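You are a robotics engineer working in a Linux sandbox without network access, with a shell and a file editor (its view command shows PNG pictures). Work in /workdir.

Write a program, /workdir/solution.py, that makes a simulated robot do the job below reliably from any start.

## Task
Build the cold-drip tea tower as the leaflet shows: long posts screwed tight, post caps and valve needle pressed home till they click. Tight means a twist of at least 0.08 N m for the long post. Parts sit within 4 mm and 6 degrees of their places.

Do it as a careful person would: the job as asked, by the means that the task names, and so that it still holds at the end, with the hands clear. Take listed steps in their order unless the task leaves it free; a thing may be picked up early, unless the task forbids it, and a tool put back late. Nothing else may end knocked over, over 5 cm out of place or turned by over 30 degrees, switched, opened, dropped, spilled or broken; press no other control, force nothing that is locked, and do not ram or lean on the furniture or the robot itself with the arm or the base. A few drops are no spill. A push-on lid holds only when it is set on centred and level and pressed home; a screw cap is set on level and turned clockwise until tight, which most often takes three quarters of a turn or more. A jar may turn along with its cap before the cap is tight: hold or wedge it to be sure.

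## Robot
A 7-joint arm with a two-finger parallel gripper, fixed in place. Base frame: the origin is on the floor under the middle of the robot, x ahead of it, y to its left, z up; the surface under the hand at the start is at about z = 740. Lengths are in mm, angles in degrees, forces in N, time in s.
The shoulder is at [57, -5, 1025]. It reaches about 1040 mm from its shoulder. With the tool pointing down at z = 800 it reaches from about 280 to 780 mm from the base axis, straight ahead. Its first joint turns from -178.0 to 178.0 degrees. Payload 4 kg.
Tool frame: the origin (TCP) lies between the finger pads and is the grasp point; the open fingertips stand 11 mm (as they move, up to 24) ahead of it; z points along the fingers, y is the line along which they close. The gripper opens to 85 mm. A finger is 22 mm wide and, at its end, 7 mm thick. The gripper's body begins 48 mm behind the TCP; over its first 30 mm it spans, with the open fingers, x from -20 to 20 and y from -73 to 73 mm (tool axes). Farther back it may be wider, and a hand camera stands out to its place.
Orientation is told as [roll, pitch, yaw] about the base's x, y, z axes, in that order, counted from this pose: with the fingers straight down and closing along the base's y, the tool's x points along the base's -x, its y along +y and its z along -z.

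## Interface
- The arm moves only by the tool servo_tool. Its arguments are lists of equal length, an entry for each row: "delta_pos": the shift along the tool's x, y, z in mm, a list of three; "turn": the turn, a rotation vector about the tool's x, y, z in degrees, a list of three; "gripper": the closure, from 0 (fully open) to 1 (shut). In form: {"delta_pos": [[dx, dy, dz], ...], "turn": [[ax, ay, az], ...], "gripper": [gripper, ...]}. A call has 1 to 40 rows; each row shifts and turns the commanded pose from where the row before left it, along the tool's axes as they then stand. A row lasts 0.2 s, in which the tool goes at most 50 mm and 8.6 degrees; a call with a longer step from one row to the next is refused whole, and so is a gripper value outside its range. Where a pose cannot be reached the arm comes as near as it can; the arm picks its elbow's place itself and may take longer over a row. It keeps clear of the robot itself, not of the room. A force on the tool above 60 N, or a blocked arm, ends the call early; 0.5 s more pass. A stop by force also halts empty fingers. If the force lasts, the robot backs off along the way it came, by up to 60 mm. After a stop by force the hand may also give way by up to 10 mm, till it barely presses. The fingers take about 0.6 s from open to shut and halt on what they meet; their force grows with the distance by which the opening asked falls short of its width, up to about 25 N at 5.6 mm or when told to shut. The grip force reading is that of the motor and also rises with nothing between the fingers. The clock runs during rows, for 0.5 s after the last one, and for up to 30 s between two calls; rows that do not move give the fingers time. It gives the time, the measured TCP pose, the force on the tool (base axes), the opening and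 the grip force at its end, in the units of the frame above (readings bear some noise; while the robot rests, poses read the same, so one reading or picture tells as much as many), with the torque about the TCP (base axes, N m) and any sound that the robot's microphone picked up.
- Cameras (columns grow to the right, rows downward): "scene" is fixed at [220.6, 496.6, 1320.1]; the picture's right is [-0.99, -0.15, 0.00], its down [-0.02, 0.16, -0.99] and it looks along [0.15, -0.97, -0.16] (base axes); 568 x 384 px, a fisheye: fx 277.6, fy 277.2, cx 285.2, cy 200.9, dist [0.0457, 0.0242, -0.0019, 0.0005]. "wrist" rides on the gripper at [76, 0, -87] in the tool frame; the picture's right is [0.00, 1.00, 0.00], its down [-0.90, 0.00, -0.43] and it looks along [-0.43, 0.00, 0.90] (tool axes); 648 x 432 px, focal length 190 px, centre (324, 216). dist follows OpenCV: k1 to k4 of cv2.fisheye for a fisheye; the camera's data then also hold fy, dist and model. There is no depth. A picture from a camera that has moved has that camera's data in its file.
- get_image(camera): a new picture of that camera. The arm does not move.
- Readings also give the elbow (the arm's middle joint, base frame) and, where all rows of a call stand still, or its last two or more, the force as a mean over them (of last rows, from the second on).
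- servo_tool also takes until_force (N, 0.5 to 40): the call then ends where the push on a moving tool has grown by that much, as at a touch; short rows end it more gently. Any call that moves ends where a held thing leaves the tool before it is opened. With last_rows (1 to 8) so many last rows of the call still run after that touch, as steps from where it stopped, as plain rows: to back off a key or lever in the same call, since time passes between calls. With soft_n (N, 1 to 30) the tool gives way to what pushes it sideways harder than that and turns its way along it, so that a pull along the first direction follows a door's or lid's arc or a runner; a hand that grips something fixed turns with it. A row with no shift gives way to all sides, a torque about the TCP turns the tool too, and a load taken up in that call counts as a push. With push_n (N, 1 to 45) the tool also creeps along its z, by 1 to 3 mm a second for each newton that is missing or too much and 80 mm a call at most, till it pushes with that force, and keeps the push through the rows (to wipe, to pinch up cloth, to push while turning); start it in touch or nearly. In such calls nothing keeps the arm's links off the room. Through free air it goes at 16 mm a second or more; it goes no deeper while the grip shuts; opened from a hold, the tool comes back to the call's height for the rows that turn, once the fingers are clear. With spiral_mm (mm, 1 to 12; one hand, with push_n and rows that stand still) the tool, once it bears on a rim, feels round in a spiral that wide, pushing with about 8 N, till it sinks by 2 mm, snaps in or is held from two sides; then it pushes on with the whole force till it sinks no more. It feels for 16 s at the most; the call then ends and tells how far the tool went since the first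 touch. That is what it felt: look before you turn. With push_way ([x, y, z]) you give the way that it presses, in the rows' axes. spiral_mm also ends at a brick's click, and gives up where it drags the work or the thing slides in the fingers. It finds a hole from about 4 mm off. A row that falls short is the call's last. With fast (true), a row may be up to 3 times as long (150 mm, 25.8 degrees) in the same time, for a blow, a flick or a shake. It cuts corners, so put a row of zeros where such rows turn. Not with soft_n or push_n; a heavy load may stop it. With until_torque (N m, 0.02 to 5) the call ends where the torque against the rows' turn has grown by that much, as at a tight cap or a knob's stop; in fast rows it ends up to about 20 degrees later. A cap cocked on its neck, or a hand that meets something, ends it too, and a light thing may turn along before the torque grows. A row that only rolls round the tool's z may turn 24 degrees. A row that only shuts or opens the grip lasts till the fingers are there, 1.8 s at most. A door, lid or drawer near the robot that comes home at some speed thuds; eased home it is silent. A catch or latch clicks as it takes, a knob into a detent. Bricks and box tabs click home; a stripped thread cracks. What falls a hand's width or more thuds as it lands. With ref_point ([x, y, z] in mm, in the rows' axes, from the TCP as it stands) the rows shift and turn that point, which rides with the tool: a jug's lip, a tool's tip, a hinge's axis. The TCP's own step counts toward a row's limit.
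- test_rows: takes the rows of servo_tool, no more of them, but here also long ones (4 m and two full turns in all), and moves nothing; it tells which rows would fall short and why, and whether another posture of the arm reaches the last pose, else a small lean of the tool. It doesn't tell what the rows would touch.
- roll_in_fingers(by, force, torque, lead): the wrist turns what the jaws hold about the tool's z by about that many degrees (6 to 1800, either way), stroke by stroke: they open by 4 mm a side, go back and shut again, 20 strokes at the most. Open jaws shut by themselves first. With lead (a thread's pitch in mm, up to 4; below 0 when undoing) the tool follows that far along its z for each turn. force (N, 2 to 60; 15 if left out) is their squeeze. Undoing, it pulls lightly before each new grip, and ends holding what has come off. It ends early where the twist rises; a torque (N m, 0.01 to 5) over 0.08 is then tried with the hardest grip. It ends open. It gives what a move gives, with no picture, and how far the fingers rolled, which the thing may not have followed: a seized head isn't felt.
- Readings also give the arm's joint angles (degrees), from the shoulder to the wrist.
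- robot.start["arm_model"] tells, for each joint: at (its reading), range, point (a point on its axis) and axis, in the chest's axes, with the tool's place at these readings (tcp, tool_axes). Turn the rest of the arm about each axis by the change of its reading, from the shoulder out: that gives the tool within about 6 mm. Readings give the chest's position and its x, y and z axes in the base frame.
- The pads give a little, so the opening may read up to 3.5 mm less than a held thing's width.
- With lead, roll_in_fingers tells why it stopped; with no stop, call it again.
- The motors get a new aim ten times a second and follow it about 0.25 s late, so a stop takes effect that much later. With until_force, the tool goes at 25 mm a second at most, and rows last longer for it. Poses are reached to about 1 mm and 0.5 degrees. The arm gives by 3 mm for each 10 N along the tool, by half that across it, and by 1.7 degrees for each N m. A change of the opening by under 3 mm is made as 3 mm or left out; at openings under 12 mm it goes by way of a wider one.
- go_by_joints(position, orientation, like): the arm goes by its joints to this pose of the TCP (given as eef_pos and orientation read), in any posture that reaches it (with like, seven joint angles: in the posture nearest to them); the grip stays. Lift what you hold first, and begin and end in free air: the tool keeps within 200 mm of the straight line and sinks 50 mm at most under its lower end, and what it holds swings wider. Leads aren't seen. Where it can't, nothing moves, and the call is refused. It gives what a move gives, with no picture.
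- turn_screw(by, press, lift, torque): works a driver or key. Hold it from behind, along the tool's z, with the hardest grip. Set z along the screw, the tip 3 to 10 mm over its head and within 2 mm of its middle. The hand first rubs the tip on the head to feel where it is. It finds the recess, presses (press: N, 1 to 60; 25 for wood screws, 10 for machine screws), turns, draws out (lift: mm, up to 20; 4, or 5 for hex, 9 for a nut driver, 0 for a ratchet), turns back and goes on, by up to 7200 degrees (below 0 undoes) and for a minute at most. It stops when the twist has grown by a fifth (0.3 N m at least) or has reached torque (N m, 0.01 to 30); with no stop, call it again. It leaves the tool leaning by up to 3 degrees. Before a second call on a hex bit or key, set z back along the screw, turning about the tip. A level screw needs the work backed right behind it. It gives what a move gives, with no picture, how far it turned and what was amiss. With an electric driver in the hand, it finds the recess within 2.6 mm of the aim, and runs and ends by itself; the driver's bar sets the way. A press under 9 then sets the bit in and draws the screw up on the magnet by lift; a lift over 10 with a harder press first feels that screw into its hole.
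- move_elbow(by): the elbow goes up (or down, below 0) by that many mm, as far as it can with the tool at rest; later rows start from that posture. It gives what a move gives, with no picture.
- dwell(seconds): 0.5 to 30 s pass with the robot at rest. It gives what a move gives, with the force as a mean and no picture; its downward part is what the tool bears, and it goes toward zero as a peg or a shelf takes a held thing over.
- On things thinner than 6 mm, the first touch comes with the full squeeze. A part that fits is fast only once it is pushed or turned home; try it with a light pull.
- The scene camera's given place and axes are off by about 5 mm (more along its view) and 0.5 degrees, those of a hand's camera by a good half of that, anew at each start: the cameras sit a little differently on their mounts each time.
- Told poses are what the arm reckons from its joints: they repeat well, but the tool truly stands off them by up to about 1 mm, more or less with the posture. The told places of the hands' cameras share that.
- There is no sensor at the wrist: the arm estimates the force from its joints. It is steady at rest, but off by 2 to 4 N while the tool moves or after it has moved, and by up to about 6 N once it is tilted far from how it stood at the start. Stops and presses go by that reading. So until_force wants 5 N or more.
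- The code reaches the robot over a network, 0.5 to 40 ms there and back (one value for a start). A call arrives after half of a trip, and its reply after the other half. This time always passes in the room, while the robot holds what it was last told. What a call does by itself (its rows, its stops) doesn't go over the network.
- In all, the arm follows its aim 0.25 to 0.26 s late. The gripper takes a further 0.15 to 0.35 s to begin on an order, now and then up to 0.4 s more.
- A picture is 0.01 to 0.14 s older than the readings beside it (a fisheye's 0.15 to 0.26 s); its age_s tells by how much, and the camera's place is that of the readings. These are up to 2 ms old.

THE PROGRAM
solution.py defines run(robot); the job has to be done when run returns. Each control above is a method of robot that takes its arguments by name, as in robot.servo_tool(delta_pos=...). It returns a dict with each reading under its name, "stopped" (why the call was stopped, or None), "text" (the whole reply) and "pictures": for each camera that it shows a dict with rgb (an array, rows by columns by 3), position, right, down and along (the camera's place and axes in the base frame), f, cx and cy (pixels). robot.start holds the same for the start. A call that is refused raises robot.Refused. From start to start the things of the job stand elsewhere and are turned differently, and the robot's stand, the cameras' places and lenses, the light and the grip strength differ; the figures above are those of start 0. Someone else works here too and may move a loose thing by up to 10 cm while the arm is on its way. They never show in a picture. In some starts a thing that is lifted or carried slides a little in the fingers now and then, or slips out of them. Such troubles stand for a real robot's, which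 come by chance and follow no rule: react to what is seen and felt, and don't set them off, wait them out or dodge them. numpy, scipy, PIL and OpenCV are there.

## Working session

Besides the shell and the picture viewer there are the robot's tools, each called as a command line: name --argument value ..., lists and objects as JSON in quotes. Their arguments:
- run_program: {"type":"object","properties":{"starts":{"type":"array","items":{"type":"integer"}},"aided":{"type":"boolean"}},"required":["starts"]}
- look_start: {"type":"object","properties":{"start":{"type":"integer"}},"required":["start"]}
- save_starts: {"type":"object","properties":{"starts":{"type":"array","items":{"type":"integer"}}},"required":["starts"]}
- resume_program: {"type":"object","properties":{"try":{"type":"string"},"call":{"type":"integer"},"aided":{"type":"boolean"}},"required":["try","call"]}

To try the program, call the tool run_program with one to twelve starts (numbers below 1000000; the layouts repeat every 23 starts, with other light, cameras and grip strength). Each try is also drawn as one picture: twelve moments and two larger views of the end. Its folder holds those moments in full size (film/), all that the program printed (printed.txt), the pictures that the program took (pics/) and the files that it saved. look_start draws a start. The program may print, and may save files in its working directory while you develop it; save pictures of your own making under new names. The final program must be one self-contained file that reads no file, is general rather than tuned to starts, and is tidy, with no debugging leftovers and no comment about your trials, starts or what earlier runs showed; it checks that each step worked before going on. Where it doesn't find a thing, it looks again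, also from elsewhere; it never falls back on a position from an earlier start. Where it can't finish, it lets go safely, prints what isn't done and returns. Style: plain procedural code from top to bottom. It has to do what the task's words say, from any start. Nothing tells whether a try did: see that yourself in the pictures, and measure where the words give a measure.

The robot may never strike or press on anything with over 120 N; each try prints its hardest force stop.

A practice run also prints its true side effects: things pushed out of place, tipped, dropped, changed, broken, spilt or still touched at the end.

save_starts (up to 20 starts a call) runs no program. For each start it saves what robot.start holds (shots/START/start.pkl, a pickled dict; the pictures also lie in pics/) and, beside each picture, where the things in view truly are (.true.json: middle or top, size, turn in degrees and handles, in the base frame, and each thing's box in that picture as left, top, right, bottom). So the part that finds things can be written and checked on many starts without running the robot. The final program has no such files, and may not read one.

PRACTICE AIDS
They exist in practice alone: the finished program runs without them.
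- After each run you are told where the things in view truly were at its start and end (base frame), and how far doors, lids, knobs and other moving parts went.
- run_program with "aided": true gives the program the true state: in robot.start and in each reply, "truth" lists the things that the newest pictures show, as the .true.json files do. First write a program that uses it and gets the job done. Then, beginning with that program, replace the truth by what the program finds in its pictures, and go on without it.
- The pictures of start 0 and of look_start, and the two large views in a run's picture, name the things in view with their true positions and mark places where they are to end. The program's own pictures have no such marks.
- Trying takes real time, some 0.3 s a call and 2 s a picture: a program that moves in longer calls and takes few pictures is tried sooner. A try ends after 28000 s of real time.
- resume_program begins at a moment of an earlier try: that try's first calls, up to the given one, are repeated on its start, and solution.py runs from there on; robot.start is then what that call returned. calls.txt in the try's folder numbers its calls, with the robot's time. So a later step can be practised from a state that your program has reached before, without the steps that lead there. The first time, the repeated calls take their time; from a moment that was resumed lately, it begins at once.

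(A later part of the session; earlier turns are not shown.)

View /workdir/runs/073_start233/film.png

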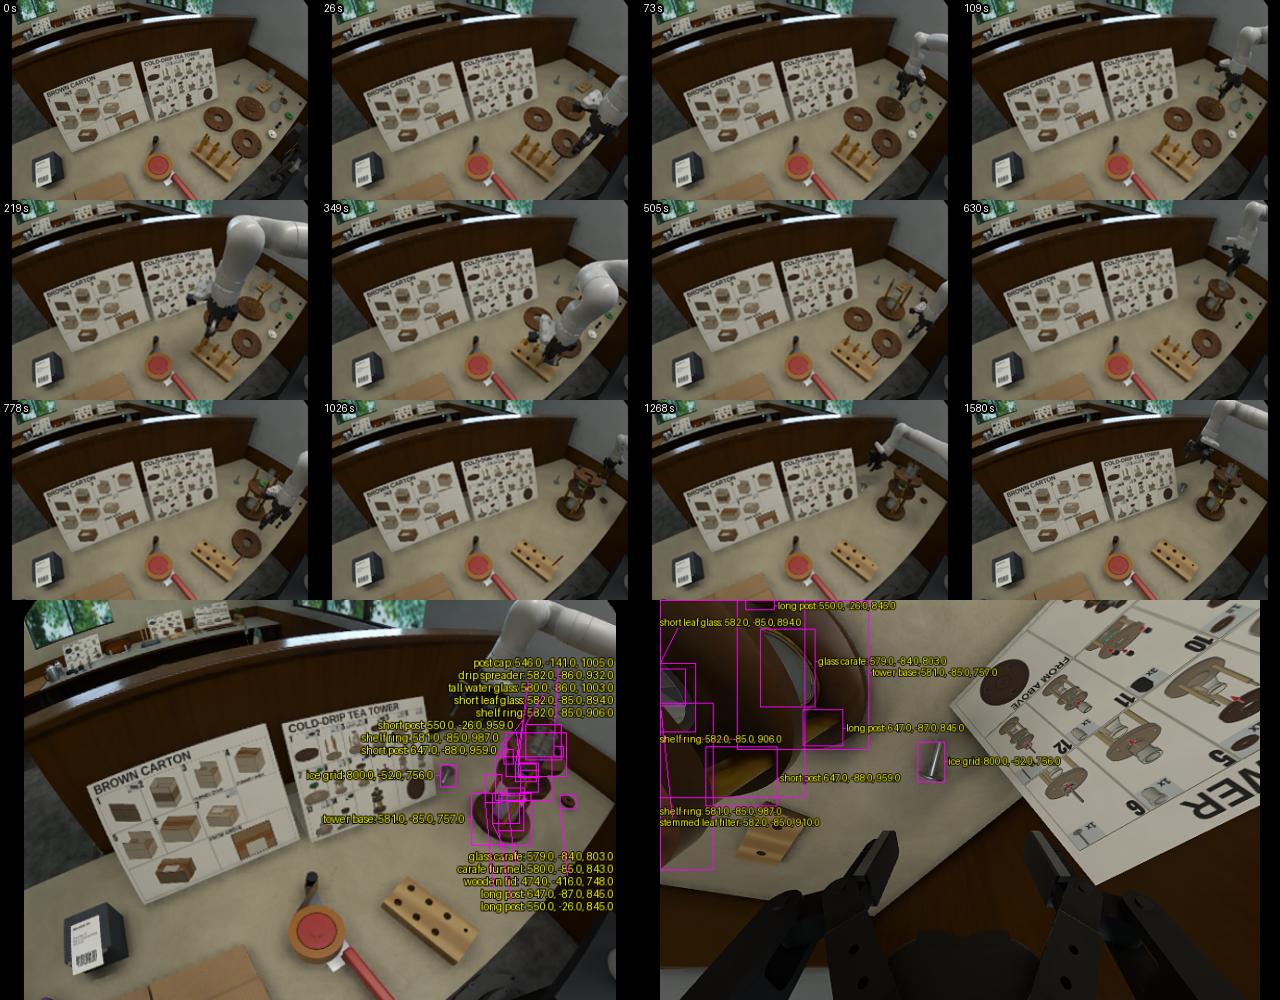

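```bash
cd /workdir && wc -l src/*.py && sed -n 740,1330p solution.py
```

```text
   125 src/a_head.py
   290 src/b_fit.py
   404 src/c_move.py
   328 src/d_find.py
   184 src/d_more.py
   209 src/e_look.py
   138 src/f_plan.py
   352 src/g_work.py
   321 src/h_run.py
  2351 total
    if state.held:
        check_hold(state.opening)


def route_to(goal):
    """The tool's poses along a clear way to the goal."""
    start = arm_terms(state.tool)
    last_joint = state.reply['joint angles'][6]
    start[3] = last_joint + wrapped(start[3] - last_joint)
    stops = plan_route(start, arm_terms(goal))
    return [tool for first, last in zip(stops, stops[1:]) if first is not last
            for tool in blend(first, last, 30.0 if state.held else 44.0)]


def untwist_arm():
    """Brings back a shoulder or wrist that has swung over to its other side.

    High up, with the upper arm upright and the hand almost in line with the forearm, both turn round in little room.
    """
    drawn_in, ahead = tools_from([[bearing(state.tool[:3, 3]), 400, 1200, 0, 0, 0], [0, 400, 1200, 0, 0, 0]])
    bent_down, bent_up = tools_from([[0, 620, 1240, 0, 0, -63], [0, 645, 1400, 0, 0, -95]])
    follow(route_to(drawn_in)[:40])
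    try:
        for tool in (drawn_in, bent_down):
            go_by_joints(tool, state.reply['joint angles'])
        tool, bend = (bent_down, 15) if state.reply['joint angles'][5] > 0 else (bent_up, -15)
        go_by_joints(tool, [0, 5, 0, 96, 0, bend, 0])
    except state.robot.Refused as refusal:
        print('Trouble:', refusal)
    move(ahead)


def travel(goal, opening=None):
    """Goes to the goal by a clear way, and there opens the fingers if asked."""
    if state.reply['joint angles'][1] < -8 or state.reply['joint angles'][5] < 0:
        untwist_arm()
    go_through(route_to(goal))
    if opening is not None:
        set_opening(opening)


def set_opening(opening):
    state.closure = float(np.clip(1 - opening / 85, 0, 1))
    follow([state.tool])


def look():
    """A picture from the wrist; the camera's place also tells the tool's more finely than the readings do."""
    view = view_of(state.robot.get_image(camera='wrist')['pictures']['wrist'], None, state.opening)
    view.tool = state.tool = view.told @ np.linalg.inv(MOUNT)
    return view


def box(name, pose, half_size):
    return SimpleNamespace(name=name, pose=pose, half_size=np.array(half_size, float))


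def begin_step(done):
    """A step's part is fast once it has clicked or been screwed down."""
    state.done, state.setbacks, state.fast, state.bumped = done, 0, False, False


def begin(robot):
    state.robot, state.mount, state.closure = robot, np.zeros(7), 0.0
    state.things, state.first_views, state.maybe_there, state.held = [], [], [], None
    begin_step(0)
    state.fixtures = [box('table', pose_of([600, 0, TABLE - 50]), [2000, 2000, 50])]
    take(robot.start)


def straighten_arm():
    """Brings the arm into the posture that all plans assume: elbow up and last joint in the middle of its range."""
    move_by([0, 0, max(1050 - state.tool[2, 3], 0)])
    take(state.robot.move_elbow(by=300))
    go_by_joints(tools_from(raised(arm_terms(state.tool) * [1, 1, 1, 0, 0, 0], 1050))[0])


# ---------------------------------------------------------------- finding things

KIT = {'base': 1, 'ring': 2, 'long post': 3, 'short post': 3, 'needle': 1, 'carafe': 1, 'leaf glass': 1,
       'water glass': 1, 'funnel': 1, 'spreader': 1, 'lid': 1, 'filter': 1, 'ice grid': 1, 'cap': 3}
MATERIAL = {'base': 'wood', 'ring': 'wood', 'lid': 'wood', 'long post': 'brass', 'short post': 'brass',
            'needle': 'copper', 'carafe': 'glass', 'leaf glass': 'glass', 'water glass': 'glass',
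            'funnel': 'grey', 'filter': 'grey', 'ice grid': 'grey', 'spreader': 'green', 'cap': 'black'}
# The tilts at which a part can rest on the table.
RESTS = {'ring': (0,), 'long post': (0, 90), 'short post': (0, 90), 'needle': (90,), 'cap': (0, 90, 125, 180),
         'carafe': (0, 90, 106.6, 180), 'leaf glass': (0, 83.7, 180), 'water glass': (0, 90, 180), 'funnel': (0, 180),
         'spreader': (0, 180), 'lid': (0, 180), 'filter': (0, 104), 'ice grid': (0, 106)}
CELL = 3.0


def hues(image):
    """Red and blue against green, and brightness, all as logarithms."""
    logs = np.log(cv2.GaussianBlur(image.astype(np.float32), (0, 0), 0.92) + 4)
    return np.stack([logs[..., 0] - logs[..., 1], logs[..., 2] - logs[..., 1], logs.mean(-1)], -1)


def plane(xs, ys, z):
    return np.stack([*np.meshgrid(xs, ys, indexing='ij'), np.full((len(xs), len(ys)), z)], -1)


def table_hue(view):
    points = plane(np.arange(350, 850, 8), np.arange(-450, 450, 8), TABLE).reshape(-1, 3)
    found = sample(hues(view.image), project(view, points[in_sight(view, points)])[None])[0]
    alike = np.linalg.norm((found[::20, None] - found[None]) * [1, 1, 0.1], axis=2) < 0.03
    return np.median(found[alike[alike.sum(1).argmax()]], 0)


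def material_in(view, material):
    """For each pixel, how much it looks like the material, from 0 to 255."""
    if material not in view.masks:
        red, blue, light = np.moveaxis(hues(view.image) - state.table_hue, 2, 0)

        def over(value, width=0.03):
            return np.clip(0.5 + value / width, 0, 1)

        darker = cv2.medianBlur(np.clip(160 + 80 * light, 0, 255).astype(np.uint8), 61) / 80 - 2 - light
        masks = dict(
            table=over(0.04 - np.hypot(red, 0.8 * blue), 0.015) * over(light + 0.8, 0.2),
            wood=over(red - 0.06) * over(blue + 1.1 * red + 0.06) * over(-0.1 - light, 0.2),
            pale=over(red - 0.05) * over(-blue - 0.1) * over(blue + 0.6) * over(light + 0.7, 0.2) * over(-blue - red),
            brass=over(-blue - 0.55, 0.2) * over(red - 0.03) * over(-0.42 * blue - red + 0.05, 0.1),
            copper=over(red - 0.36, 0.1) * over(red + 0.5 * blue, 0.1),
            glass=(over(-red - 0.035, 0.02) * over(red + 0.22) * over(blue + 0.01) * over(0.2 - blue)
                   * over(light + 0.85, 0.2)),
            grey=over(blue - 0.06) * over(0.01 - red) * over(light + 1.1, 0.2),
            green=over(-red - 0.22, 0.1) * over(0.05 - blue),
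            black=over(-0.6 - light, 0.3) * over(darker - 0.35, 0.2) * over(0.1 - red) * over(blue + 0.08))
        mirrored = over(darker - 0.14, 0.1) * over(0.12 - red, 0.06) * over(red + 0.12) * over(light + 1.5, 0.2)
        masks['any wood'] = np.maximum(masks['wood'], masks['pale'])
        masks['steel'] = np.maximum(masks['grey'], mirrored)
        ruddy = np.float32(over(red - 0.18, 0.1) * over(red + 0.9 * blue - 0.01, 0.08) * over(-blue - 0.06, 0.06))
        broad = cv2.dilate(cv2.erode(ruddy, np.ones((17, 17))), np.ones((23, 23)))
        masks['slim copper'] = np.maximum(ruddy - broad, 0) * over(light + 1.7, 0.2)
        view.masks.update({key: np.round(255 * mask).astype(np.uint8) for key, mask in masks.items()})
    return view.masks[material]


def material_of(name, fallen):
    """On its side, metal mirrors the table: steel then only stands out as darker, and copper has the hue of wood."""
    mirroring = {'filter': 'steel', 'ice grid': 'steel', 'needle': 'slim copper'}
    return mirroring[name] if fallen and name in mirroring else MATERIAL[name]


def open_pixels(view):
    """The pixels that the gripper does not cover."""
    if 'open' not in view.masks:
        height, width = view.image.shape[:2]
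        rays = (plane(np.arange(0, height, 4), np.arange(0, width, 4), 0)[..., 1::-1] + 1.5 - view.centre) / view.f
        far = carried(view.camera, 400 * np.dstack([rays, np.ones(rays.shape[:2])]))
        free = ~behind_gripper(view, far.reshape(-1, 3)).reshape(rays.shape[:2])
        free = cv2.erode(free.astype(np.uint8), np.ones((3, 3)), borderValue=1)
        view.masks['open'] = cv2.resize(free, (width, height), interpolation=cv2.INTER_NEAREST)
    return view.masks['open']


def shown(view, points):
    return sample(open_pixels(view), project(view, points)) * (in_camera(view, points)[..., 2] > 20)


def material_at(views, material, points, doubt=0.05):
    """The share of the views that show the material at each point; near views count more."""
    total = weights = np.zeros(points.shape[:-1])
    for view in views:
        weight = shown(view, points) / (1 + (np.linalg.norm(points[..., :2] - view.camera[:2, 3], axis=-1) / 330) ** 4)
        total, weights = total + weight * sample(material_in(view, material), project(view, points)), weights + weight
    return total / 255 / (weights + doubt)


def bare_table(views, points):
    """Where the table shows on a grid of points; specks and prints of its colour do not count."""
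    bare = (material_at(views, 'table', points) > 0.25).astype(np.uint8)
    bare = cv2.morphologyEx(bare, cv2.MORPH_OPEN, np.ones((3, 3)))
    _, labels, sizes, _ = cv2.connectedComponentsWithStats(bare, connectivity=4)
    return (bare > 0) & (sizes[labels, cv2.CC_STAT_AREA] > 0.15 * bare.sum())


def table_edges(views):
    """The part of the table that the views show: nearest x, farthest x, rightmost y."""
    xs, ys = np.arange(100, 1250, 6.0), np.arange(-1000, 600, 6.0)
    bare = cv2.morphologyEx(bare_table(views, plane(xs, ys, TABLE)).astype(np.uint8), cv2.MORPH_OPEN, np.ones((5, 5)))
    rows, columns = xs[bare.sum(1) > 15], ys[bare.sum(0) > 15]
    if not len(rows) or not len(columns):
        raise Trouble('the table is not in sight')
    return rows[0], rows[-1], columns[0]


def disc(radius):
    offsets = span(radius + CELL, CELL)
    return np.clip((radius - np.hypot(*np.meshgrid(offsets, offsets))) / CELL + 0.5, 0, 1).astype(np.float32)


def mean_over(image, kernel):
    return cv2.filter2D(image.astype(np.float32), -1, kernel / kernel.sum(), borderType=cv2.BORDER_CONSTANT)


def peaks(scores, xs, ys, apart, count, least):
    found, scores = [], scores.copy()
    while len(found) < count and scores.max() > least:
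        row, column = np.unravel_index(scores.argmax(), scores.shape)
        found.append((xs[row], ys[column]))
        scores[np.hypot(xs[:, None] - xs[row], ys - ys[column]) < apart] = 0
    return found


def height_of(name):
    return max(piece.z1 for piece in SHAPES[name])


def radius_of(name):
    return max(piece.r0 for piece in SHAPES[name])


def middle_of(name, pose):
    return carried(pose, [0, 0, height_of(name) / 2])


def sections(name):
    """A few heights at which a standing part shows well, with its radius there."""
    heights = {'base': [15], 'ring': [9], 'filter': [2], 'ice grid': [2], 'cap': [9], 'long post': [50, 90, 125],
               'short post': [35, 60], 'needle': [45, 75, 105]}.get(name, [22, 45, 65] if name in GLASSES else [12])
    return [(z, next(piece.r0 for piece in SHAPES[name] if piece.z0 <= z <= piece.z1)) for z in heights]


def resting(name, x, y, tilt, heading):
    """A part on the table with its middle over x, y and its top tilted toward the heading."""
    pose = standing(0, 0, 0, heading) @ pose_of(rotation=turn_by([0, tilt, 0]))
    lowest = carried(pose, shape_points(name, 2.0))[:, 2].min()
    return shifted(pose, [*(np.array([x, y]) - middle_of(name, pose)[:2]), TABLE - lowest])


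def nearest_views(views, point, count):
    useful = [view for view in views if in_sight(view, point[None], border=12)[0]]
    return sorted(useful, key=lambda view: np.linalg.norm(view.camera[:3, 3] - point))[:count]


def body_points(name):
    """Points that show the part's material from any side."""
    points = []
    for z, radius in sections(name):
        angle = np.linspace(0, 2 * np.pi, 12, endpoint=False)
        points.append(np.c_[0.68 * radius * np.cos(angle), 0.68 * radius * np.sin(angle), z + 0 * angle])
    return np.concatenate(points)


def silhouette(view, name, pose):
    mask = np.zeros(view.image.shape[:2], np.uint8)
    angle = np.linspace(0, 2 * np.pi, 24, endpoint=False)
    circle = np.c_[np.cos(angle), np.sin(angle)]
    for piece in SHAPES[name]:
        rims = carried(pose, np.r_[np.c_[piece.at + piece.r0 * circle, piece.z0 + 0 * angle],
                                   np.c_[piece.at + piece.r1 * circle, piece.z1 + 0 * angle]])
        if in_camera(view, rims)[:, 2].min() > 10:
            cv2.fillConvexPoly(mask, cv2.convexHull(np.round(16 * project(view, rims)).astype(np.int32)), 1, shift=4)
    return mask


def colour_match(views, name, pose, covers=()):
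    """The shares of the part's material in its silhouette and in a band round it, and of wood in that band."""
    sums = np.zeros((3, 2))
    for view in views:
        free = open_pixels(view) > 0
        for cover in covers:
            if behind_shape(carried(pose, body_points(name)), view.camera[:3, 3], SHAPES[cover[0]], cover[1], 0).any():
                free &= silhouette(view, *cover) == 0
        body = silhouette(view, name, pose)
        core, near, far = (cv2.erode(body, np.ones((3, 3))), *(cv2.dilate(body, np.ones((k, k))) for k in (3, 9)))
        own = material_of(name, lean_of(pose) > 20)
        for row, (material, region) in enumerate(((own, core > 0), (own, far > near), ('any wood', far > near))):
            values = material_in(view, material)[region & free]
            sums[row] += values.sum() / 255, len(values)
    return sums[:, 0] / (sums[:, 1] + 10)


def likeness(views, name, pose, share, covers=()):
    """How like the part the pictures look at the pose, from 0 to 1; share tells of its outline.

    Glass and bare steel show weaker outlines, and glass loses its hue in front of wood.
    """
    inside, outside, wood = colour_match(views, name, pose, covers)
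    faint = material_of(name, lean_of(pose) > 20) in ('glass', 'steel')
    due = max(0.3, 0.9 - wood) if name in GLASSES else 0.6
    return min(1.0, share * (1.5 if faint else 1)) * min(1.0, inside / due) * (1 - 0.8 * outside)


def turned_to_marks(views, name, pose, covers=()):
    """Turns the base or a ring about its axis till its three studs or holes lie on those in the pictures."""
    tries = [pose @ standing(0, 0, 0, yaw) for yaw in range(-60, 60, 12)]
    return best_of(search(views, name + ' marks', pose, {5: span(6, 0.5)}, pose, covers) for pose in tries)[0]


def settle(views, name, pose, reach, covers=()):
    """Fits a part that rests about at the pose. Gives the pose and how like the part it looks, from 0 to 1."""
    frame = pose_of(middle_of(name, pose))
    pose, _ = search(views, name, pose, {0: span(reach, 1.5), 1: span(reach, 1.5)}, frame, covers)
    on_side = 10 < lean_of(pose) < 170
    pose, share = fit(views, name, pose, np.array([3, 3, 0, 0, 0, 3 if on_side else 0]), frame, covers, (2, 1.5, 1))
    if name in ('base', 'ring'):
        pose = turned_to_marks(views, name, pose, covers)
        pose, share = fit(views, name, pose, np.array([2, 2, 0, 0, 0, 2]), covers=covers, windows=(1.5, 1))
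    return pose, likeness(views, name, pose, share, covers)


def candidates(views, name, xs, ys, free, layers):
    """Poses in which the part may stand or lie, with how like the part each looks."""
    def layer(z):
        if (MATERIAL[name], z) not in layers:
< truncated lines 319-336 >
...s, ys, 28, 7, 0.55):
            near = nearest_views(views, np.array([x, y, TABLE + 28]), 4)
            tries = [search(near, name, resting(name, x, y, RESTS[name][1], yaw), {0: span(15, 3), 1: span(15, 3)})
                     for yaw in range(0, 360, 12)]
            tries.sort(key=lambda pair: -pair[1] * colour_match(near, name, pair[0])[0] ** 2)
            for pose, _ in tries[:3]:
                ranges = {0: span(3, 1.5), 1: span(3, 1.5), 5: span(8, 2)}
                pose, _ = search(near, name, pose, ranges, pose_of(middle_of(name, pose)))
                found.append(settle(near, name, pose, 0))
    return [SimpleNamespace(name=name, pose=pose, likeness=alike, built=False) for pose, alike in found]


def overlap(one, other):
    return min(distance_to(a, carried(b.pose, np.r_[body_points(b.name), [[0, 0, height_of(b.name) / 2]]])).min()
               for a, b in ((one, other), (other, one))) < 1


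def find_parts(views, wanted, area, known=(), least=0.47, hints=None):
    """The best-looking set of parts in the area (x from, x to, y from, y to); wanted gives the count for each name.

    With a list of hints, which are poses worth a try, the parts may also have fallen.
    """
    xs, ys = np.arange(*area[:2], CELL), np.arange(*area[2:], CELL)
    points = plane(xs, ys, TABLE + 30)
    backs = [thing for thing in state.fixtures if thing.name in ('wall', 'leaflet')]
    gap = np.min([np.minimum(distance_to(thing, points), distance_to(thing, points + [0, 0, 130]) + 30)
                  for thing in backs], 0)
    layers, chosen = {}, []
    options = [option for name in wanted
               for option in candidates(views, name, xs, ys, gap > min(radius_of(name), 28), layers)]
    if hints is not None:
        options += [option for name in wanted for option in fallen_options(views, name, area, hints)]
    for option in sorted(options, key=lambda option: -option.likeness):
        hinted = any(abs(option.pose - hint)[:3, 3].max() < 7 and option.pose[:3, 2] @ hint[:3, 2] > 0.98
                     for hint in hints or ())
        solid = [part for part in [*chosen, *known] if not (part.built and (hinted or part.name in SPOUTED))]
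        body = carried(option.pose, body_points(option.name))
        if (option.likeness > least and sum(part.name == option.name for part in chosen) < wanted[option.name]
                and not any(overlap(option, part) for part in solid)
                and all(distance_to(thing, body).min() > -12 for thing in backs)):
            chosen.append(option)
    return chosen


def find_leaflets(views, near, far, right):
    """The leaflets' stands, as slabs that lean back from where the bare table ends."""
    xs, ys = np.arange(near + 300, far, CELL), np.arange(right, 900, CELL)
    points = plane(xs, ys, TABLE + 4)
    taken = ~bare_table(views, points)
    for thing in state.things:
        taken &= distance_to(thing, points) > 12
    taken = cv2.morphologyEx(taken.astype(np.uint8), cv2.MORPH_OPEN, np.ones((33, 33)), borderValue=0)
    slabs = []
    for first in range(0, len(ys), 15):
        rows = np.flatnonzero(taken[:, first:first + 15].any(1))
        if len(rows):
            pose = pose_of([xs[rows[0]], ys[first] + 21, TABLE], turn_by([0, 30, 0])) @ pose_of([60, 0, 155])
            slabs.append(box('leaflet', pose, [60, 23, 160]))
    return slabs


def find_other_things(views, area):
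    """Whatever else covers the table, as boxes: the pale wooden rack and holder are low, the rest may be higher."""
    xs, ys = np.arange(area[0] + 20, area[1], CELL), np.arange(*area[2:], CELL)
    points = plane(xs, ys, TABLE + 10)
    pale = material_at(views, 'pale', points) > 0.4
    taken = ~bare_table(views, points) & (np.max([shown(view, points) for view in views], 0) > 0.5)
    for thing in state.things + state.fixtures[1:]:
        if thing.name not in RACKED:
            taken &= np.min([distance_to(thing, points + [0, 0, z]) for z in (0, 45, 200)], 0) > np.where(pale, 0, 14)
    taken = cv2.morphologyEx(taken.astype(np.uint8), cv2.MORPH_OPEN, disc(13).round().astype(np.uint8), borderValue=0)
    count, labels = cv2.connectedComponents(taken)
    boxes = []
    for label in range(1, count):
        middle, size, yaw = cv2.minAreaRect(points[labels == label][:, :2].astype(np.float32))
        if max(size) > 80:
            height = 30 if pale[labels == label].mean() > 0.5 else 80
            boxes.append(box('other', standing(*middle, TABLE + height / 2, yaw), np.r_[size, height] / 2))
    return boxes


# ---------------------------------------------------------------- finding a part that has fallen

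def body_length(name):
    """A part's length, without the pin that a post has."""
    return SHAPES[name][0].z1 if name in POSTS else height_of(name)


def flipped(name, pose):
    return pose @ pose_of(body_length(name) * UP, turn_by([180, 0, 0]))


def ends_match(views, name, pose):
    """How well the two ends of a rod's silhouette lie on edges; each may shift a little in each picture."""
    shifts, total = grid_steps({0: span(3, 0.25), 1: span(3, 0.25)})[:, None, :2], 0.0
    for view, end in itertools.product(views, carried(pose, np.outer([0, height_of(name)], UP))):
        if in_sight(view, end[None], border=20)[0]:
            hull = cv2.convexHull(project(view, carried(pose, shape_points(name, 0.5))).astype(np.float32))[:, 0]
            hull = np.r_[hull, hull[:1]]
            lengths = np.r_[0, np.cumsum(np.linalg.norm(np.diff(hull, axis=0), axis=1))]
            pixels = np.transpose([np.interp(np.arange(0, lengths[-1], 0.5), lengths, column) for column in hull.T])
            normals = unit(np.gradient(pixels, axis=0))[:, ::-1] * [1, -1]
            near = np.linalg.norm(pixels - project(view, end), axis=1) < 9 * view.f / in_camera(view, end)[2]
            strength = edge_strength(view, pixels[near] + shifts, normals[None, near], cv2.INTER_CUBIC)
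            total += np.sqrt(strength).mean(1).max()
    return total


def solid_points(name, grown, count):
    """Points spread over the part's surface after it is grown or shrunk, relative to its middle."""
    solid = [segment(piece.z0, piece.z1, piece.r0, piece.r1, piece.bore * (name == 'ring')) for piece in SHAPES[name]]
    reach = np.array([radius_of(name), radius_of(name), height_of(name) / 2]) + 8
    points = np.random.default_rng(0).uniform(-reach, reach, (60000, 3))
    distance = distance_to_shape(solid, points + [0, 0, height_of(name) / 2])
    return points[np.argsort(abs(distance - grown))[:count]]


def without_parts(view, parts):
    """The view's colours alone, with the parts' pixels shut out."""
    free = open_pixels(view).copy()
    for part in parts:
        free[cv2.dilate(silhouette(view, part.name, part.pose), np.ones((4, 4))) > 0] = 0
    material_in(view, 'table')
    return SimpleNamespace(**{**vars(view), 'slope': None, 'masks': {**view.masks, 'open': free}})


def stray_material(views, name, area):
    """How much each cell of the space over the area shows the part's material where no known part accounts for it.

    Gives the place of the first cell and the cells' values.
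    """
    tops = [bounds_of(part)[1][2] + 40 for part in state.things if part.built and area[3] - area[2] < 600]
    heights = np.arange(TABLE - 6, max([TABLE + max(height_of(name) + 30, 90)] + tops), CELL)
    alike = [thing for thing in state.things if MATERIAL[thing.name] == MATERIAL[name].replace('copper', 'wood')
             or MATERIAL[name] == 'grey' and thing.name not in RACKED]
    unexplained = [without_parts(view, alike) for view in views]
    xs, ys = np.arange(*area[:2], CELL), np.arange(*area[2:], CELL)
    values = np.stack([material_at(unexplained, material_of(name, True), plane(xs, ys, z), 0.5) * (z > TABLE)
                       for z in heights], -1)
    return np.array([xs[0], ys[0], heights[0]]), np.pad(values[1:-1, 1:-1, 1:-1], 1)


def climb(scores_of, pose, middle, reach, turn):
    """Improves a pose by ever smaller random moves about the part's middle. Gives it with its score."""
    random = np.random.default_rng(0)
    for shrink in 0.72 ** np.arange(7):
        steps = np.r_[np.zeros((1, 6)), random.normal(size=(120, 6)) * shrink * [reach, reach, reach, turn, turn, 0]]
        moves = moves_in(pose @ pose_of(middle), steps)
        scores = scores_of(pose, moves)
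        pose = moves[scores.argmax()] @ pose
    return pose, float(scores.max())


def rough_poses(views, name, area, count):
    """The poses, at any tilt, in which the part best fills the stray material."""
    corner, values = stray_material(views, name, area)
    middle = height_of(name) / 2 * UP
    inner, outer = solid_points(name, -2.0, 70) + middle, solid_points(name, 5.0, 70) + middle
    probes, weights = np.r_[inner, outer], np.r_[np.ones(70), np.full(70, -0.8)] / 70

    def filling(pose, moves):
        poses = moves @ pose
        points = probes @ poses[:, :3, :3].transpose(0, 2, 1) + poses[:, None, :3, 3]
        cells = np.round((points - corner) / CELL).astype(int)
        return values[tuple(np.moveaxis(np.clip(cells, 0, np.array(values.shape) - 1), -1, 0))] @ weights

    spots = corner + CELL * np.argwhere(values > 0.5)
    for thing in state.fixtures[1:]:
        spots = spots[distance_to(thing, spots) > (0 if thing.name == 'leaflet' else -40)]
    if not len(spots):
        return []
    random = np.random.default_rng(0)
    poses = np.tile(np.eye(4), (40000, 1, 1))
    poses[:, :3, :3] = Rotation.from_quat(random.normal(size=(len(poses), 4))).as_matrix()
    poses[:, :3, 3] = random.choice(spots, len(poses))
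    poses[:, :3, 3] -= (poses[:, :3, :3] @ random.choice(inner, len(poses))[..., None])[..., 0]
    turn = np.degrees(5 / max(radius_of(name), height_of(name) / 2))
    scores = np.concatenate([filling(np.eye(4), some) for some in np.split(poses, 20)])
    found = [climb(filling, pose, middle, 4, turn) for pose in distinct(name, poses[np.argsort(-scores)[:1500]], 30)]
    found.sort(key=lambda pair: -pair[1])
    best = distinct(name, [pose for pose, score in found if score > max(0.1, 0.5 * found[0][1])], count)
    turned = [flipped(name, pose) for pose in best]
    if name == 'ring':
        return [pose for pose in best + turned if lean_of(pose) < 90]
    if radius_of(name) < 10:
        slides = np.array([pose_of(slide * UP) for slide in span(30, 2)])
        turned = [(pose @ slides)[filling(np.eye(4), pose @ slides).argmax()] for pose in turned]
    return best + turned


def distinct(name, poses, count):
    """The first poses that differ clearly from each other."""
    def alike(pose, other):
        parallel = abs(pose[:3, 2] @ other[:3, 2]) > 0.96
        return parallel and np.linalg.norm(middle_of(name, pose) - middle_of(name, other)) < 12

    kept = []
    for pose in poses:
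        if len(kept) < count and not any(alike(pose, other) for other in kept):
            kept.append(pose)
    return kept


def heading_of(pose):
    return np.degrees(np.arctan2(pose[1, 2], pose[0, 2]))


def footing(name, pose):
    """How likely it is, from 0 to 1, that a part stays at a pose that is no rest on the table."""
    points = carried(pose, shape_points(name, 4.0))
    over_table = points[:, 2].min() - TABLE
    props = [thing for thing in obstacles_but(state.fixtures[0])
             if over_table < 8 or thing.name not in ('wall', 'leaflet')]
    gap = min(max(distance_to(thing, points).min(), -np.inf if thing.name in KIT and thing.name not in SPOUTED else 0)
              for thing in props)
    unpropped = np.interp(over_table, [40, 90], [0.72, 0.2])
    return np.interp(gap, [-10, -4, 3, 10], [0.5, 0.93, 0.93, unpropped]) * np.interp(over_table, [-10, -2], [0.3, 1])


def fit_freely(views, name, pose):
    """Fits a part at any tilt; if it then rests on the table, it is set there exactly. Gives its pose and likeness."""
    frame, covers = pose @ pose_of(height_of(name) / 2 * UP), covers_near(middle_of(name, pose), 200)
    views = nearest_views(views, middle_of(name, pose), 4)
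    if name == 'ring':
        pose, _ = fit(views, name, pose, [5, 5, 5, 10, 10, 0], frame, covers, (4, 4, 3, 2))
        pose = turned_to_marks(views, name, pose, covers)
    pose, share = fit(views, name, pose, [3, 3, 3, 5, 5, 2 * (name == 'ring')], frame, covers, (3, 2, 1.5, 1, 1))
    options = [(pose, likeness(views, name, pose, share, covers) * footing(name, pose))]
    x, y, z = middle_of(name, pose)
    for tilt in RESTS[name]:
        flat = resting(name, x, y, tilt, heading_of(pose))
        if abs(tilt - lean_of(pose)) < 15 and abs(middle_of(name, flat)[2] - z) < 8:
            options.append(settle(views, name, flat, 1.5, covers))
    pose, alike = best_of(options)
    if name not in GLASSES:  # what showed this colour from the beginning is something else
        before = colour_match(nearest_views(state.first_views, middle_of(name, pose), 4), name, pose)[0]
        alike *= np.interp(before, [0.35, 0.65], [1, 0.4])
    if name in RACKED:  # the outline of a rod says little of where it ends; its foot may be hidden in the rack
        hidden = max(0, RACK_TOP + 8 - pose[2, 3]) if lean_of(pose) < 10 else 0
        ends = carried(pose, np.outer([6 + hidden, body_length(name) - 8], UP))
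        alike *= 0.5 + min(0.5, material_at(views, material_of(name, lean_of(pose) > 20), ends[None]).min())
    return pose, alike


def fallen_options(views, name, area, hints):
    """Poses in which a fallen part may rest, on the table or on other things, with how like the part each looks."""
    middle, size = height_of(name) / 2 * UP, max(radius_of(name), height_of(name) / 2)
    starts = [(pose, 1.0) for pose in hints]
    for pose in rough_poses(views, name, area, 6):
        near, covers = nearest_views(views, middle_of(name, pose), 4), covers_near(middle_of(name, pose), 200)
        starts.append(climb(lambda at, moves: outline_scores(near, name, at, moves, covers),
                            pose, middle, 2, np.degrees(3 / size)))
        for tilt in RESTS[name]:
            if abs(tilt - lean_of(pose)) < 35 or size < 15 or size == radius_of(name):
                flat = resting(name, *middle_of(name, pose)[:2], tilt, heading_of(pose))
                ranges = {0: span(7.5, 2.5), 1: span(7.5, 2.5), 2: [0, 8, 15, 24, 30],
                          5: np.degrees(span(5 * (0 < tilt < 180), 2.5) / size)}
                starts.append(search(near, name, flat, ranges, pose_of(middle_of(name, flat)), covers))
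    fits = [fit_freely(views, name, pose) for pose, _ in sorted(starts, key=lambda pair: -pair[1])[:20]]
    if name in POSTS:
        best = distinct(name, [pose for pose, _ in sorted(fits, key=lambda pair: -pair[1])], 4)
        fits += [fit_freely(views, name, flipped(name, pose)) for pose in best]
    return [SimpleNamespace(name=name, pose=pose, likeness=alike, built=False) for pose, alike in fits]


# ---------------------------------------------------------------- looking round
```

```bash
cd /workdir && cat src/f_plan.py src/h_run.py
```

```text
# ---------------------------------------------------------------- choosing a grip

# How high over its foot the fingertips take a part, and how wide it is there.
GRIPS = {'long post': (99.5, 16), 'short post': (36, 16), 'needle': (95, 8), 'cap': (3, 19), 'carafe': (64, 48),
         'leaf glass': (56.5, 59.4), 'water glass': (62, 59.4), 'funnel': (3, 54), 'spreader': (8.8, 57),
         'lid': (7.5, 60), 'filter': (59.5, 8), 'ice grid': (52, 15), 'ring': (2.5, 54)}
RING_WALL = 50.7
MOST_LEAN = 73.0
# The wrist's preferred turn changes with each setback in a step, so that a new attempt comes from another side.
LIKED_TURNS = (0, 0, 70, -70, 35, -35, 105, -105)


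def hold_of(name, tilt, lowest=None, bite=np.inf):
    """The part's pose in the tool's frame when the fingers take it at a tilt to its axis.

    The fingertips come down to the lowest height over its foot and go past its axis by no more than the bite.
    """
    slant = min(abs(tilt), 180 - abs(tilt))
    sine, cosine = np.sin(np.radians(slant)), np.cos(np.radians(slant))
    past = min(min(0.25 * slant, 7) * cosine + 5 * (slant >= 70), bite - 11 * cosine)
    tips = [np.sign(tilt) * past, 0, (GRIPS[name][0] if lowest is None else lowest) + 11 * sine]
    return np.linalg.inv(pose_of(tips, DOWN @ turn_by([0, tilt, 0])) @ pose_of(-finger_reach(GRIPS[name][1]) * UP))


@cache
def holds_of(name, fallen):
    """The ways to hold a part, each with its tilt and with a cost that tells how poor a grip it is.

    A ring is taken by its wall between two holes. A fallen part may be taken anywhere along its width.
    """
    if name == 'ring':
        return [(hold_of(name, tilt) @ standing(0, 0, 0, side) @ standing(0, RING_WALL, 0, aside),
                 0, 0.5 * abs(tilt) + 0.1 * abs(aside))
                for tilt in (0, 12, -12) for aside in (0, 30, -30) for side in (0, 180)]
    if not fallen:
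        return [(hold_of(name, tilt), abs(tilt), 0) for tilt in (0, 10, -10, 20, -20, 32, -32, 45, -45, 56, -56)]
    width, reach = GRIPS[name][1], finger_reach(GRIPS[name][1])
    band = np.concatenate([np.arange(piece.z0, piece.z1, 0.5) for piece in SHAPES[name]
                           if abs(piece.r0 + piece.r1 - width) < 0.8])
    holds = []
    for tilt in (0, 15, 30, 45, 56, 66, 78, 90, 104, 114, 124, 135, 150, 165, 180):
        top = height_of(name) - 2 - 22 * np.sin(np.radians(tilt))
        for lowest in (GRIPS[name][0], *np.arange(top, band[0] - 10, -max(6, len(band) / 10))):
            for bite, side in itertools.product({np.inf, width / 2 - 1.5 if width < 20 else np.inf}, (1, -1)):
                hold = hold_of(name, side * tilt, lowest, bite)
                x, _, z = carried(hold, np.outer(band, UP)).T
                touched = band[(abs(x) < 11) & (z < reach) & (z > reach - 38)]
                if len(touched) >= 9 and (tilt <= 90 or lowest != GRIPS[name][0]):
                    lever = abs(touched.mean() - shape_points(name)[:, 2].mean())
                    holds.append((hold, tilt, max(0, 10 - len(touched) / 2) + 0.08 * lever))
    return holds


def rough_holds(pose):
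    """A cap is about as high as wide, so it can be shifted in any grip round its middle."""
    middle = middle_of('cap', pose)
    tools = [pose_of(middle, facing(middle, turn, tilt)) @ pose_of([aside, 0, 7 - 0.15 * abs(tilt) - finger_reach(19)])
             for turn in range(-135, 136, 15)
             for tilt, aside in ((0, 0), (0, 4), (0, -4), (15, 0), (-15, 0), (30, 0), (-30, 0))]
    holds = [np.linalg.inv(tool) @ pose for tool in tools]
    return [(hold, 180 - lean_of(hold), 6) for hold in holds]


def best_stance(name, pose, hold, opening, rise, things, ample=20.0, margin=0.5):
    """The turn about the part's axis at which the hand has most room and reach, all the way up by the rise.

    Gives a merit, which is about 20 with ample room and minus infinity where no turn will do, and the turn.
    """
    spins = np.arange(0, 360, 120 if name == 'ring' else 5)
    tools = np.array([pose @ standing(0, 0, 0, spin) @ np.linalg.inv(hold) for spin in spins])
    turns = arm_for(tools).joints[:, 6]
    leans = np.array([180 - lean_of(tool) for tool in tools])
    possible = (abs(turns) <= 150 - 0.2 * leans) & (leans < MOST_LEAN) & (abs(tools[:, 2, 1]) < 0.3)
    merit = np.where(possible, 20.0, -np.inf)
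    points, closed = hand_points(opening), hand_points(GRIPS[name][1])
    itself = SimpleNamespace(name=name, pose=pose)
    bearers = [thing for thing in things if distance_to(thing, carried(pose, shape_points(name))).min() < 1.5]
    others = [thing for thing in things if not any(thing is bearer for bearer in bearers)]
    for lift in np.linspace(0, rise, 5):
        left = np.flatnonzero(merit > -np.inf)
        if not len(left):
            return -np.inf, 0
        lifted = pose_of([0, 0, lift]) @ tools[left]
        spare, free = arm_for(lifted).spare, room(lifted, points, others, ample)
        close = bearers + [itself] if lift > 0 or margin > 0 else bearers
        fits = (spare > 0) & (free > margin + 2) & (room(lifted, points, close, 1.0) > margin)
        if lift == 0:
            fits &= room(lifted, closed, bearers, 1.0) > margin
        merit[left] = np.where(fits, np.minimum(merit[left], np.minimum(20 * free / ample, 11 + 0.4 * spare)), -np.inf)
    merit -= 0.025 * abs(turns - LIKED_TURNS[state.setbacks]) + 60 * abs(tools[:, 2, 1])
    return merit.max(), spins[merit.argmax()]


def top_of(name, pose):
    return carried(pose, shape_points(name))[:, 2].max()


def rise_over(name, pose, hold):
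    """How far the hand must go up from its grip for the fingertips to stand well over the part and its neighbours."""
    tips = carried(pose, np.linalg.inv(hold)[:3, 3])[2] - 26
    return max(top_of(name, pose) + 15, safe_height()) - tips


def plan_take(name, pose, hold, things):
    best = SimpleNamespace(merit=-np.inf)
    for play, cost, enough in ((18, 0, 99), (9, 4, 12), (4.5, 9, -99)):
        if best.merit < enough:
            opening, rise = min(85, GRIPS[name][1] + play), rise_over(name, pose, hold)
            merit, spin = best_stance(name, pose, hold, opening, rise, things)
            if merit - cost > best.merit:
                best = SimpleNamespace(merit=merit - cost, hold=hold, spin=spin, opening=opening, rise=rise)
    return best


def plan_leave(name, pose, hold, over, things, margin=0.5):
    rise = max(over, rise_over(name, pose, hold))
    return best_stance(name, pose, hold, GRIPS[name][1] + 8, rise, things, 8.0, margin)


def plan_carry(name, pose, seat, over, things, takes=None):
    """The best grip that suits both the part's place and its seat, or None; takes keeps what is known of the place."""
    best, takes = SimpleNamespace(merit=-np.inf), {} if takes is None else takes
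    holds = holds_of(name, lean_of(pose) > 15)
    if name == 'cap' and abs(lean_of(seat) - lean_of(pose)) < 12 < lean_of(pose):
        holds = holds + rough_holds(pose)
    leans = [max(abs(tilt - lean_of(pose)), abs(tilt - lean_of(seat))) for _, tilt, _ in holds]
    for cost, k in sorted((0.45 * lean + holds[k][2], k) for k, lean in enumerate(leans) if lean < MOST_LEAN):
        if best.merit > 16 - cost:
            break
        if k not in takes:
            takes[k] = plan_take(name, pose, holds[k][0], things)
        if takes[k].merit - cost > best.merit:
            free = min(takes[k].merit, plan_leave(name, seat, holds[k][0], over, things)[0])
            if free - cost > best.merit:
                best = SimpleNamespace(**{**vars(takes[k]), 'room': free, 'merit': free - cost})
    return best if best.merit > -np.inf else None


# ---------------------------------------------------------------- the job

def step_of(name, bearer, height, depth, over=0, left=0, place=None):
    """A step of the leaflet. The part's foot ends at the height over the table and passes its seat's rim
    at the depth over that; over is how high it comes in, and left what remains to be screwed or pressed."""
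    return SimpleNamespace(name=name, bearer=bearer, height=height, depth=depth, over=over or depth + 16, left=left,
                           place=place, hidden=name in ('ring', 'spreader', 'lid', *SPOUTED))


STEPS = [
    *(step_of('long post', 'base', 24, 11, left=3, place=k) for k in range(3)),
    step_of('carafe', 'base', 24, 5),
    step_of('funnel', 'carafe', 95, 7),
    step_of('ring', 'long post', 158, 28),
    step_of('leaf glass', 'ring', 118.3, 45, over=75),
    step_of('filter', 'leaf glass', 133, 57),
    step_of('spreader', 'leaf glass', 183.3, 7, over=38),
    *(step_of('short post', 'long post', 173, 13, place=k) for k in range(3)),
    step_of('ring', 'short post', 239, 25),
    *(step_of('cap', 'short post', 254, 10, left=5, place=k) for k in range(3)),
    step_of('water glass', 'ring', 216, 29, over=66),
    step_of('needle', 'water glass', 219, 11, over=103, left=5),
    step_of('ice grid', 'water glass', 258, 79),
    step_of('lid', 'water glass', 303, 22, over=45),
]


def lift_off(part, way):
    note('  way', AX(part.pose), 'merit', way.merit, 'open', way.opening, 'tilt', lean_of(DOWN4 @ way.hold), 'terms', arm_terms(grip_on(part, way)))
    take_hold(part, way)
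    move_by([0, 0, 12], 6.0)
    move_by([0, 0, way.rise - 12])
    if part.name in RACKED:
        measure_in_hand(look())


def free_spots(part, tilt):
    """Poses for the part at a tilt on open stretches of the table within easy reach, the best first."""
    near, far, right, _ = state.area
    places = plane(np.arange(near + 40, far, 20.0), np.arange(right + 90, 480, 20.0), TABLE + 10).reshape(-1, 3)
    own = [*middle_of(part.name, part.pose)[:2], TABLE + 10]
    places = np.r_[places, [own]]
    radius = np.linalg.norm((places - SHOULDER)[:, :2], axis=1)
    handy = (radius > 300) & (radius < 690) & (np.linalg.norm((places - state.base.pose[:3, 3])[:, :2], axis=1) > 170)
    places, radius, spots = places[handy], radius[handy], []
    for turn in range(0, 360, 30) if tilt else [0]:
        headings = np.radians(bearing(places.T) + turn)
        along = np.linspace(-0.5, 0.5, 5)[:, None, None] * height_of(part.name) * np.sin(np.radians(tilt))
        axes = places + along * np.c_[np.cos(headings), np.sin(headings), 0 * headings]
        gaps = [distance_to(thing, axes + z * UP) for thing in obstacles_but(part, state.fixtures[0]) for z in (0, 130)]
        gap = np.min(gaps + [axes[..., 0] - near], (0, 1)) - radius_of(part.name)
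        merit = np.where(gap > 14, np.minimum(gap, 90) - 0.08 * abs(radius - 480) - 0.1 * abs(turn - 180), -np.inf)
        merit += 100 * (places == own).all(1) * (tilt == 0)
        for _ in range(5 if tilt else 14):
            k = merit.argmax()
            if merit[k] > -np.inf:
                heading = np.degrees(headings[k]) if tilt else yaw_of(part.pose)
                spots.append((merit[k], resting(part.name, *places[k, :2], tilt, heading)))
                merit[np.linalg.norm(places - places[k], axis=1) < 55] = -np.inf
    return [spot for _, spot in sorted(spots, key=lambda pair: -pair[0])]


def halts_of(part):
    """The tilts at which a part may be put down on its way. A disc that is left steeply on its edge tips upright."""
    if part.name in DISCS:
        return 0, 72
    if part.name in RACKED + SPOUTED and lean_of(part.pose) > 45:
        return [tilt for tilt in RESTS[part.name] if 0 < tilt < 110]
    return [tilt for tilt in RESTS[part.name] if tilt < 110]


def leads_on(name, spot, step, later):
    """Tells whether a part that is left at the spot can go on to its seat, or at least be stood up."""
    upright = resting(name, *middle_of(name, spot)[:2], 0, 0)
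    onward = plan_carry(name, upright if name in DISCS else spot, planned_seat(step), step.over, later)
    if not onward and lean_of(spot) > 45 and name in ('filter', 'ice grid', 'carafe', 'cap'):
        onward = plan_carry(name, spot, upright, 20, later)
    return bool(onward and onward.room > 8)


def put_aside(part, tilts, suits=lambda spot: True):
    """Moves a part to an open spot that suits, at the first of the tilts that can be reached. Tells whether it did."""
    takes, options = {}, []
    for tilt in tilts:
        for spot in free_spots(part, tilt):
            elsewhere = abs(spot - part.pose).max() > 5
            way = elsewhere and plan_carry(part.name, part.pose, spot, 20, obstacles_but(part), takes)
            if way and suits(spot):
                options.append((way, spot))
                if way.merit > 6 or len(options) > 4:
                    break
        if options:
            way, spot = max(options, key=lambda option: option[0].merit)
            note('ASIDE', part.name, AX(part.pose), AX(spot), lean_of(spot), 'room', way.room)
            lift_off(part, way)
            set_down(spot)
            return True
    return False


def put_ready(part, step, later):
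    """Moves a part to where it can go on to its seat when the later things stand. Tells whether it did."""
    return put_aside(part, halts_of(part), lambda spot: leads_on(part.name, spot, step, later))


def bring_into_open(part):
    return put_aside(part, [min(RESTS[part.name], key=lambda tilt: abs(tilt - lean_of(part.pose)))])


def make_room_round(part):
    """Moves away the nearest loose neighbour of a part. Tells whether it did."""
    points = carried(part.pose, shape_points(part.name))
    loose = [thing for thing in state.things
             if not thing.built and thing is not part and distance_to(thing, points).min() < 70]
    return any(bring_into_open(thing) for thing in sorted(loose, key=lambda thing: distance_to(thing, points).min()))


def push_free(part):
    """Pushes a lying rod along its axis till the fingers can get round it. Tells whether it did."""
    if part.name not in RACKED or lean_of(part.pose) < 80:
        return False
    things, rod = obstacles_but(part), carried(part.pose, shape_points(part.name))
    for way, sense in itertools.product(range(40, 200, 30), (0, 180)):
        axes = turn_by([0, 0, heading_of(part.pose) + sense])
        shifts, goal = np.outer(np.linspace(0, way, 10), axes[:, 0]), shifted(part.pose, way * axes[:, 0])
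        on_table = state.area[0] + 30 < (rod + shifts[-1])[:, 0].min()
        if not on_table or min(distance_to(thing, rod + shifts[:, None]).min() for thing in things) < -4:
            continue
        if not plan_carry(part.name, goal, goal, 20, things):
            continue
        for tilt, aside, turn in itertools.product((0, 20, -20, 35, -35), (0, 4, -4, 7, -7, 10, -10), (90, -90)):
            x, y, _ = middle_of(part.name, part.pose) + axes @ [-height_of(part.name) / 2 - 20, aside, 0]
            rotation = axes @ turn_by([0, 0, turn]) @ DOWN @ turn_by([0, tilt, 0])
            start = pose_of([x, y, TABLE + 3 + 0.2 * abs(tilt)], rotation) @ pose_of(-finger_reach(0) * UP)
            tools = np.array([shifted(start, shift + z * UP) for shift in shifts for z in (0, 50, 110)])
            arm = arm_for(tools)
            reached = arm.spare.min() > 0 and abs(arm.joints[:, 6]).max() < 150
            if reached and room(tools, hand_points(0), things).min() > 1.5:
                note('PUSH', AX(part.pose), way, sense, tilt, aside, turn)
                travel(shifted(start, 110 * UP), 0)
                if not feel_to(start, 9, 4.0):
                    feel_to(shifted(start, shifts[-1]), 9, 3.0)
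                move_by(-4 * axes[:, 0] + 110 * UP, 10.0)
                forget(part)
                return True
    return False


def clear_the_way():
    """Moves aside the loose parts that could not be taken to their seats when their turn comes."""
    ahead = STEPS[state.done:]
    for k, step in enumerate(ahead):
        if step.place in (None, 2) and step.name not in RACKED:
            for part in [thing for thing in state.things if thing.name == step.name and not thing.built]:
                later = [thing for thing in obstacles_but(part)
                         if thing.name not in KIT or thing.built or thing.name in [s.name for s in ahead[k:]]]
                later += [SimpleNamespace(name=s.name, pose=planned_seat(s)) for s in ahead[:k]]
                way = plan_carry(part.name, part.pose, planned_seat(step), step.over, later)
                if (not way or way.room < 5) and put_ready(part, step, later) and missing():
                    return


def on_tower(part):
    return np.linalg.norm((middle_of(part.name, part.pose) - state.base.pose[:3, 3])[:2]) < 115


def fetch(step):
    """Picks up the handiest part for the step, or the one that has fallen on the tower.

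    A part that lies awkwardly is first put down in a better way.
    """
    parts, options = [part for part in state.things if part.name == step.name and not part.built], []
    parts = list(filter(on_tower, parts)) or parts
    for part in sorted(parts, key=lambda part: lean_of(part.pose)):
        way = plan_carry(part.name, part.pose, seat_of(step), step.over, obstacles_but(part))
        if way:
            options.append((part, way))
            if way.merit > 12:
                break
    if options:
        part, way = max(options, key=lambda option: option[1].merit)
        if step.hidden:
            sight_seat(step, part, way.hold)
        lift_off(part, way)
    elif not any(put_ready(part, step, obstacles_but(part)) or bring_into_open(part) or push_free(part)
                 or make_room_round(part) for part in parts):
        for part in parts:
            forget(part)
        raise Trouble(f'the {step.name} is out of reach')


def put_back():
    """Sets the held part down where it was taken, or else on a free spot."""
    part = state.held
    measure_in_hand(look(), True)
    spots = [spot for tilt in halts_of(part) for spot in free_spots(part, tilt)]
    for above, spot in itertools.product((0, 10), [part.pose] * (not on_tower(part)) + spots):
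        merit, _ = plan_leave(part.name, shifted(spot, above * UP), state.in_hand, 30, obstacles_but(), margin=-1.5)
        if merit > -np.inf:
            return set_down(spot)
    raise Trouble(f'there is no place to put the {part.name} down')


def screw_in(part, step):
    """Screws the post tight; for that it has to be held by its shaft and from straight above."""
    if state.held and (lean_of(state.tool) < 178 or state.opening < 12):
        draw_back(release())
    part.pose = shifted(seat_of(step), [0, 0, step.left])
    if not state.held:
        way = plan_take(part.name, part.pose, hold_of(part.name, 0), obstacles_but(part))
        if way.merit == -np.inf:
            raise Trouble('the hand has no room to turn the post')
        take_hold(part, way)
    screw_tight()


def press_home(part):
    """Presses the cap or needle till it is heard to click, if need be with the fingertips."""
    if state.held:
        press(16, 32)
        draw_back(release())
    for force in (36, 40):
        if not state.fast:
            press_with_fingertips(part, force)


def in_seat(step):
    """The step's part, if it has come to stand in its seat already; one that is fast cannot be anywhere else."""
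    seat = seat_of(step)
    if state.fast and step.name in missing():
        state.things.append(SimpleNamespace(name=step.name, pose=seat, built=False))
    for part in [part for part in state.things if part.name == step.name and not part.built and on_tower(part)]:
        x, y, z = (part.pose - seat)[:3, 3]
        if state.fast or np.hypot(x, y) < 2.5 and -2.5 < z < 2.5 + step.left and lean_of(part.pose) < 2:
            return part
    return None


def get_part(step):
    """Takes the step's part in hand, unless it is in its seat already: a pull at a fast one would lift the tower."""
    if state.held and state.fast:
        draw_back(release())
    elif state.held:
        put_back()
    for _ in range(4):
        if missing() and not state.fast:
            find_again(step.name, seat_of(step))
        if in_seat(step):
            return in_seat(step)
        clear_the_way()
        if not missing():
            fetch(step)
        if state.held:
            return state.held
    raise Trouble(f'the {step.name} cannot be taken')


def do_step(step):
    part = get_part(step)
    if state.held:
        set_in(step)
    if step.name == 'long post' and not state.fast:
        screw_in(part, step)
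    elif step.left:
        press_home(part)
    elif state.held:
        if step.name not in SNUG:
            centre_in_seat(step)
        draw_back(release())
    if step.left and not state.fast:
        forget(part)
        raise Trouble(f'the {step.name} does not get fast')
    check_seated(part, step)


def build(robot):
    """Does the steps in their order; after a setback the step is begun anew."""
    while state.done < len(STEPS):
        if not state.setbacks: checkpoint(); note('STEP', state.done, STEPS[state.done].name)  # dev
        try:
            do_step(STEPS[state.done])
            begin_step(state.done + 1)
        except (Trouble, robot.Refused) as trouble:
            print('Trouble:', trouble)
            if state.setbacks == len(LIKED_TURNS) - 1 or str(trouble).startswith('not found'):
                raise
            state.setbacks += 1


def stand_clear(robot):
    """Sets down whatever is still held, if need be right below, and lifts the hand clear of the work."""
    def lower_and_release():
        feel_to(shifted(state.tool, [0, 0, TABLE - state.tool[2, 3]]), 6, 5.0)
        draw_back(release())

    def lift_hand():
        terms = arm_terms(state.tool)
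        move(tools_from(raised(terms, max(terms[2] + 30, 1000)))[0])

    for action in (lower_and_release, lift_hand) if state.fast else (put_back, lower_and_release, lift_hand):
        try:
            if state.held or action is lift_hand:
                action()
        except (Trouble, robot.Refused) as trouble:
            print('Trouble:', trouble)


def run(robot):
    begin(robot)
    try:
        if not restore():  # dev
            straighten_arm()
            survey()
        build(robot)
    except Exception as trouble:
        note(__import__('traceback').format_exc())
        print('Stopped:', trouble)
        print('Not done:', ', '.join(step.name for step in STEPS[state.done:]))
    stand_clear(robot)
```

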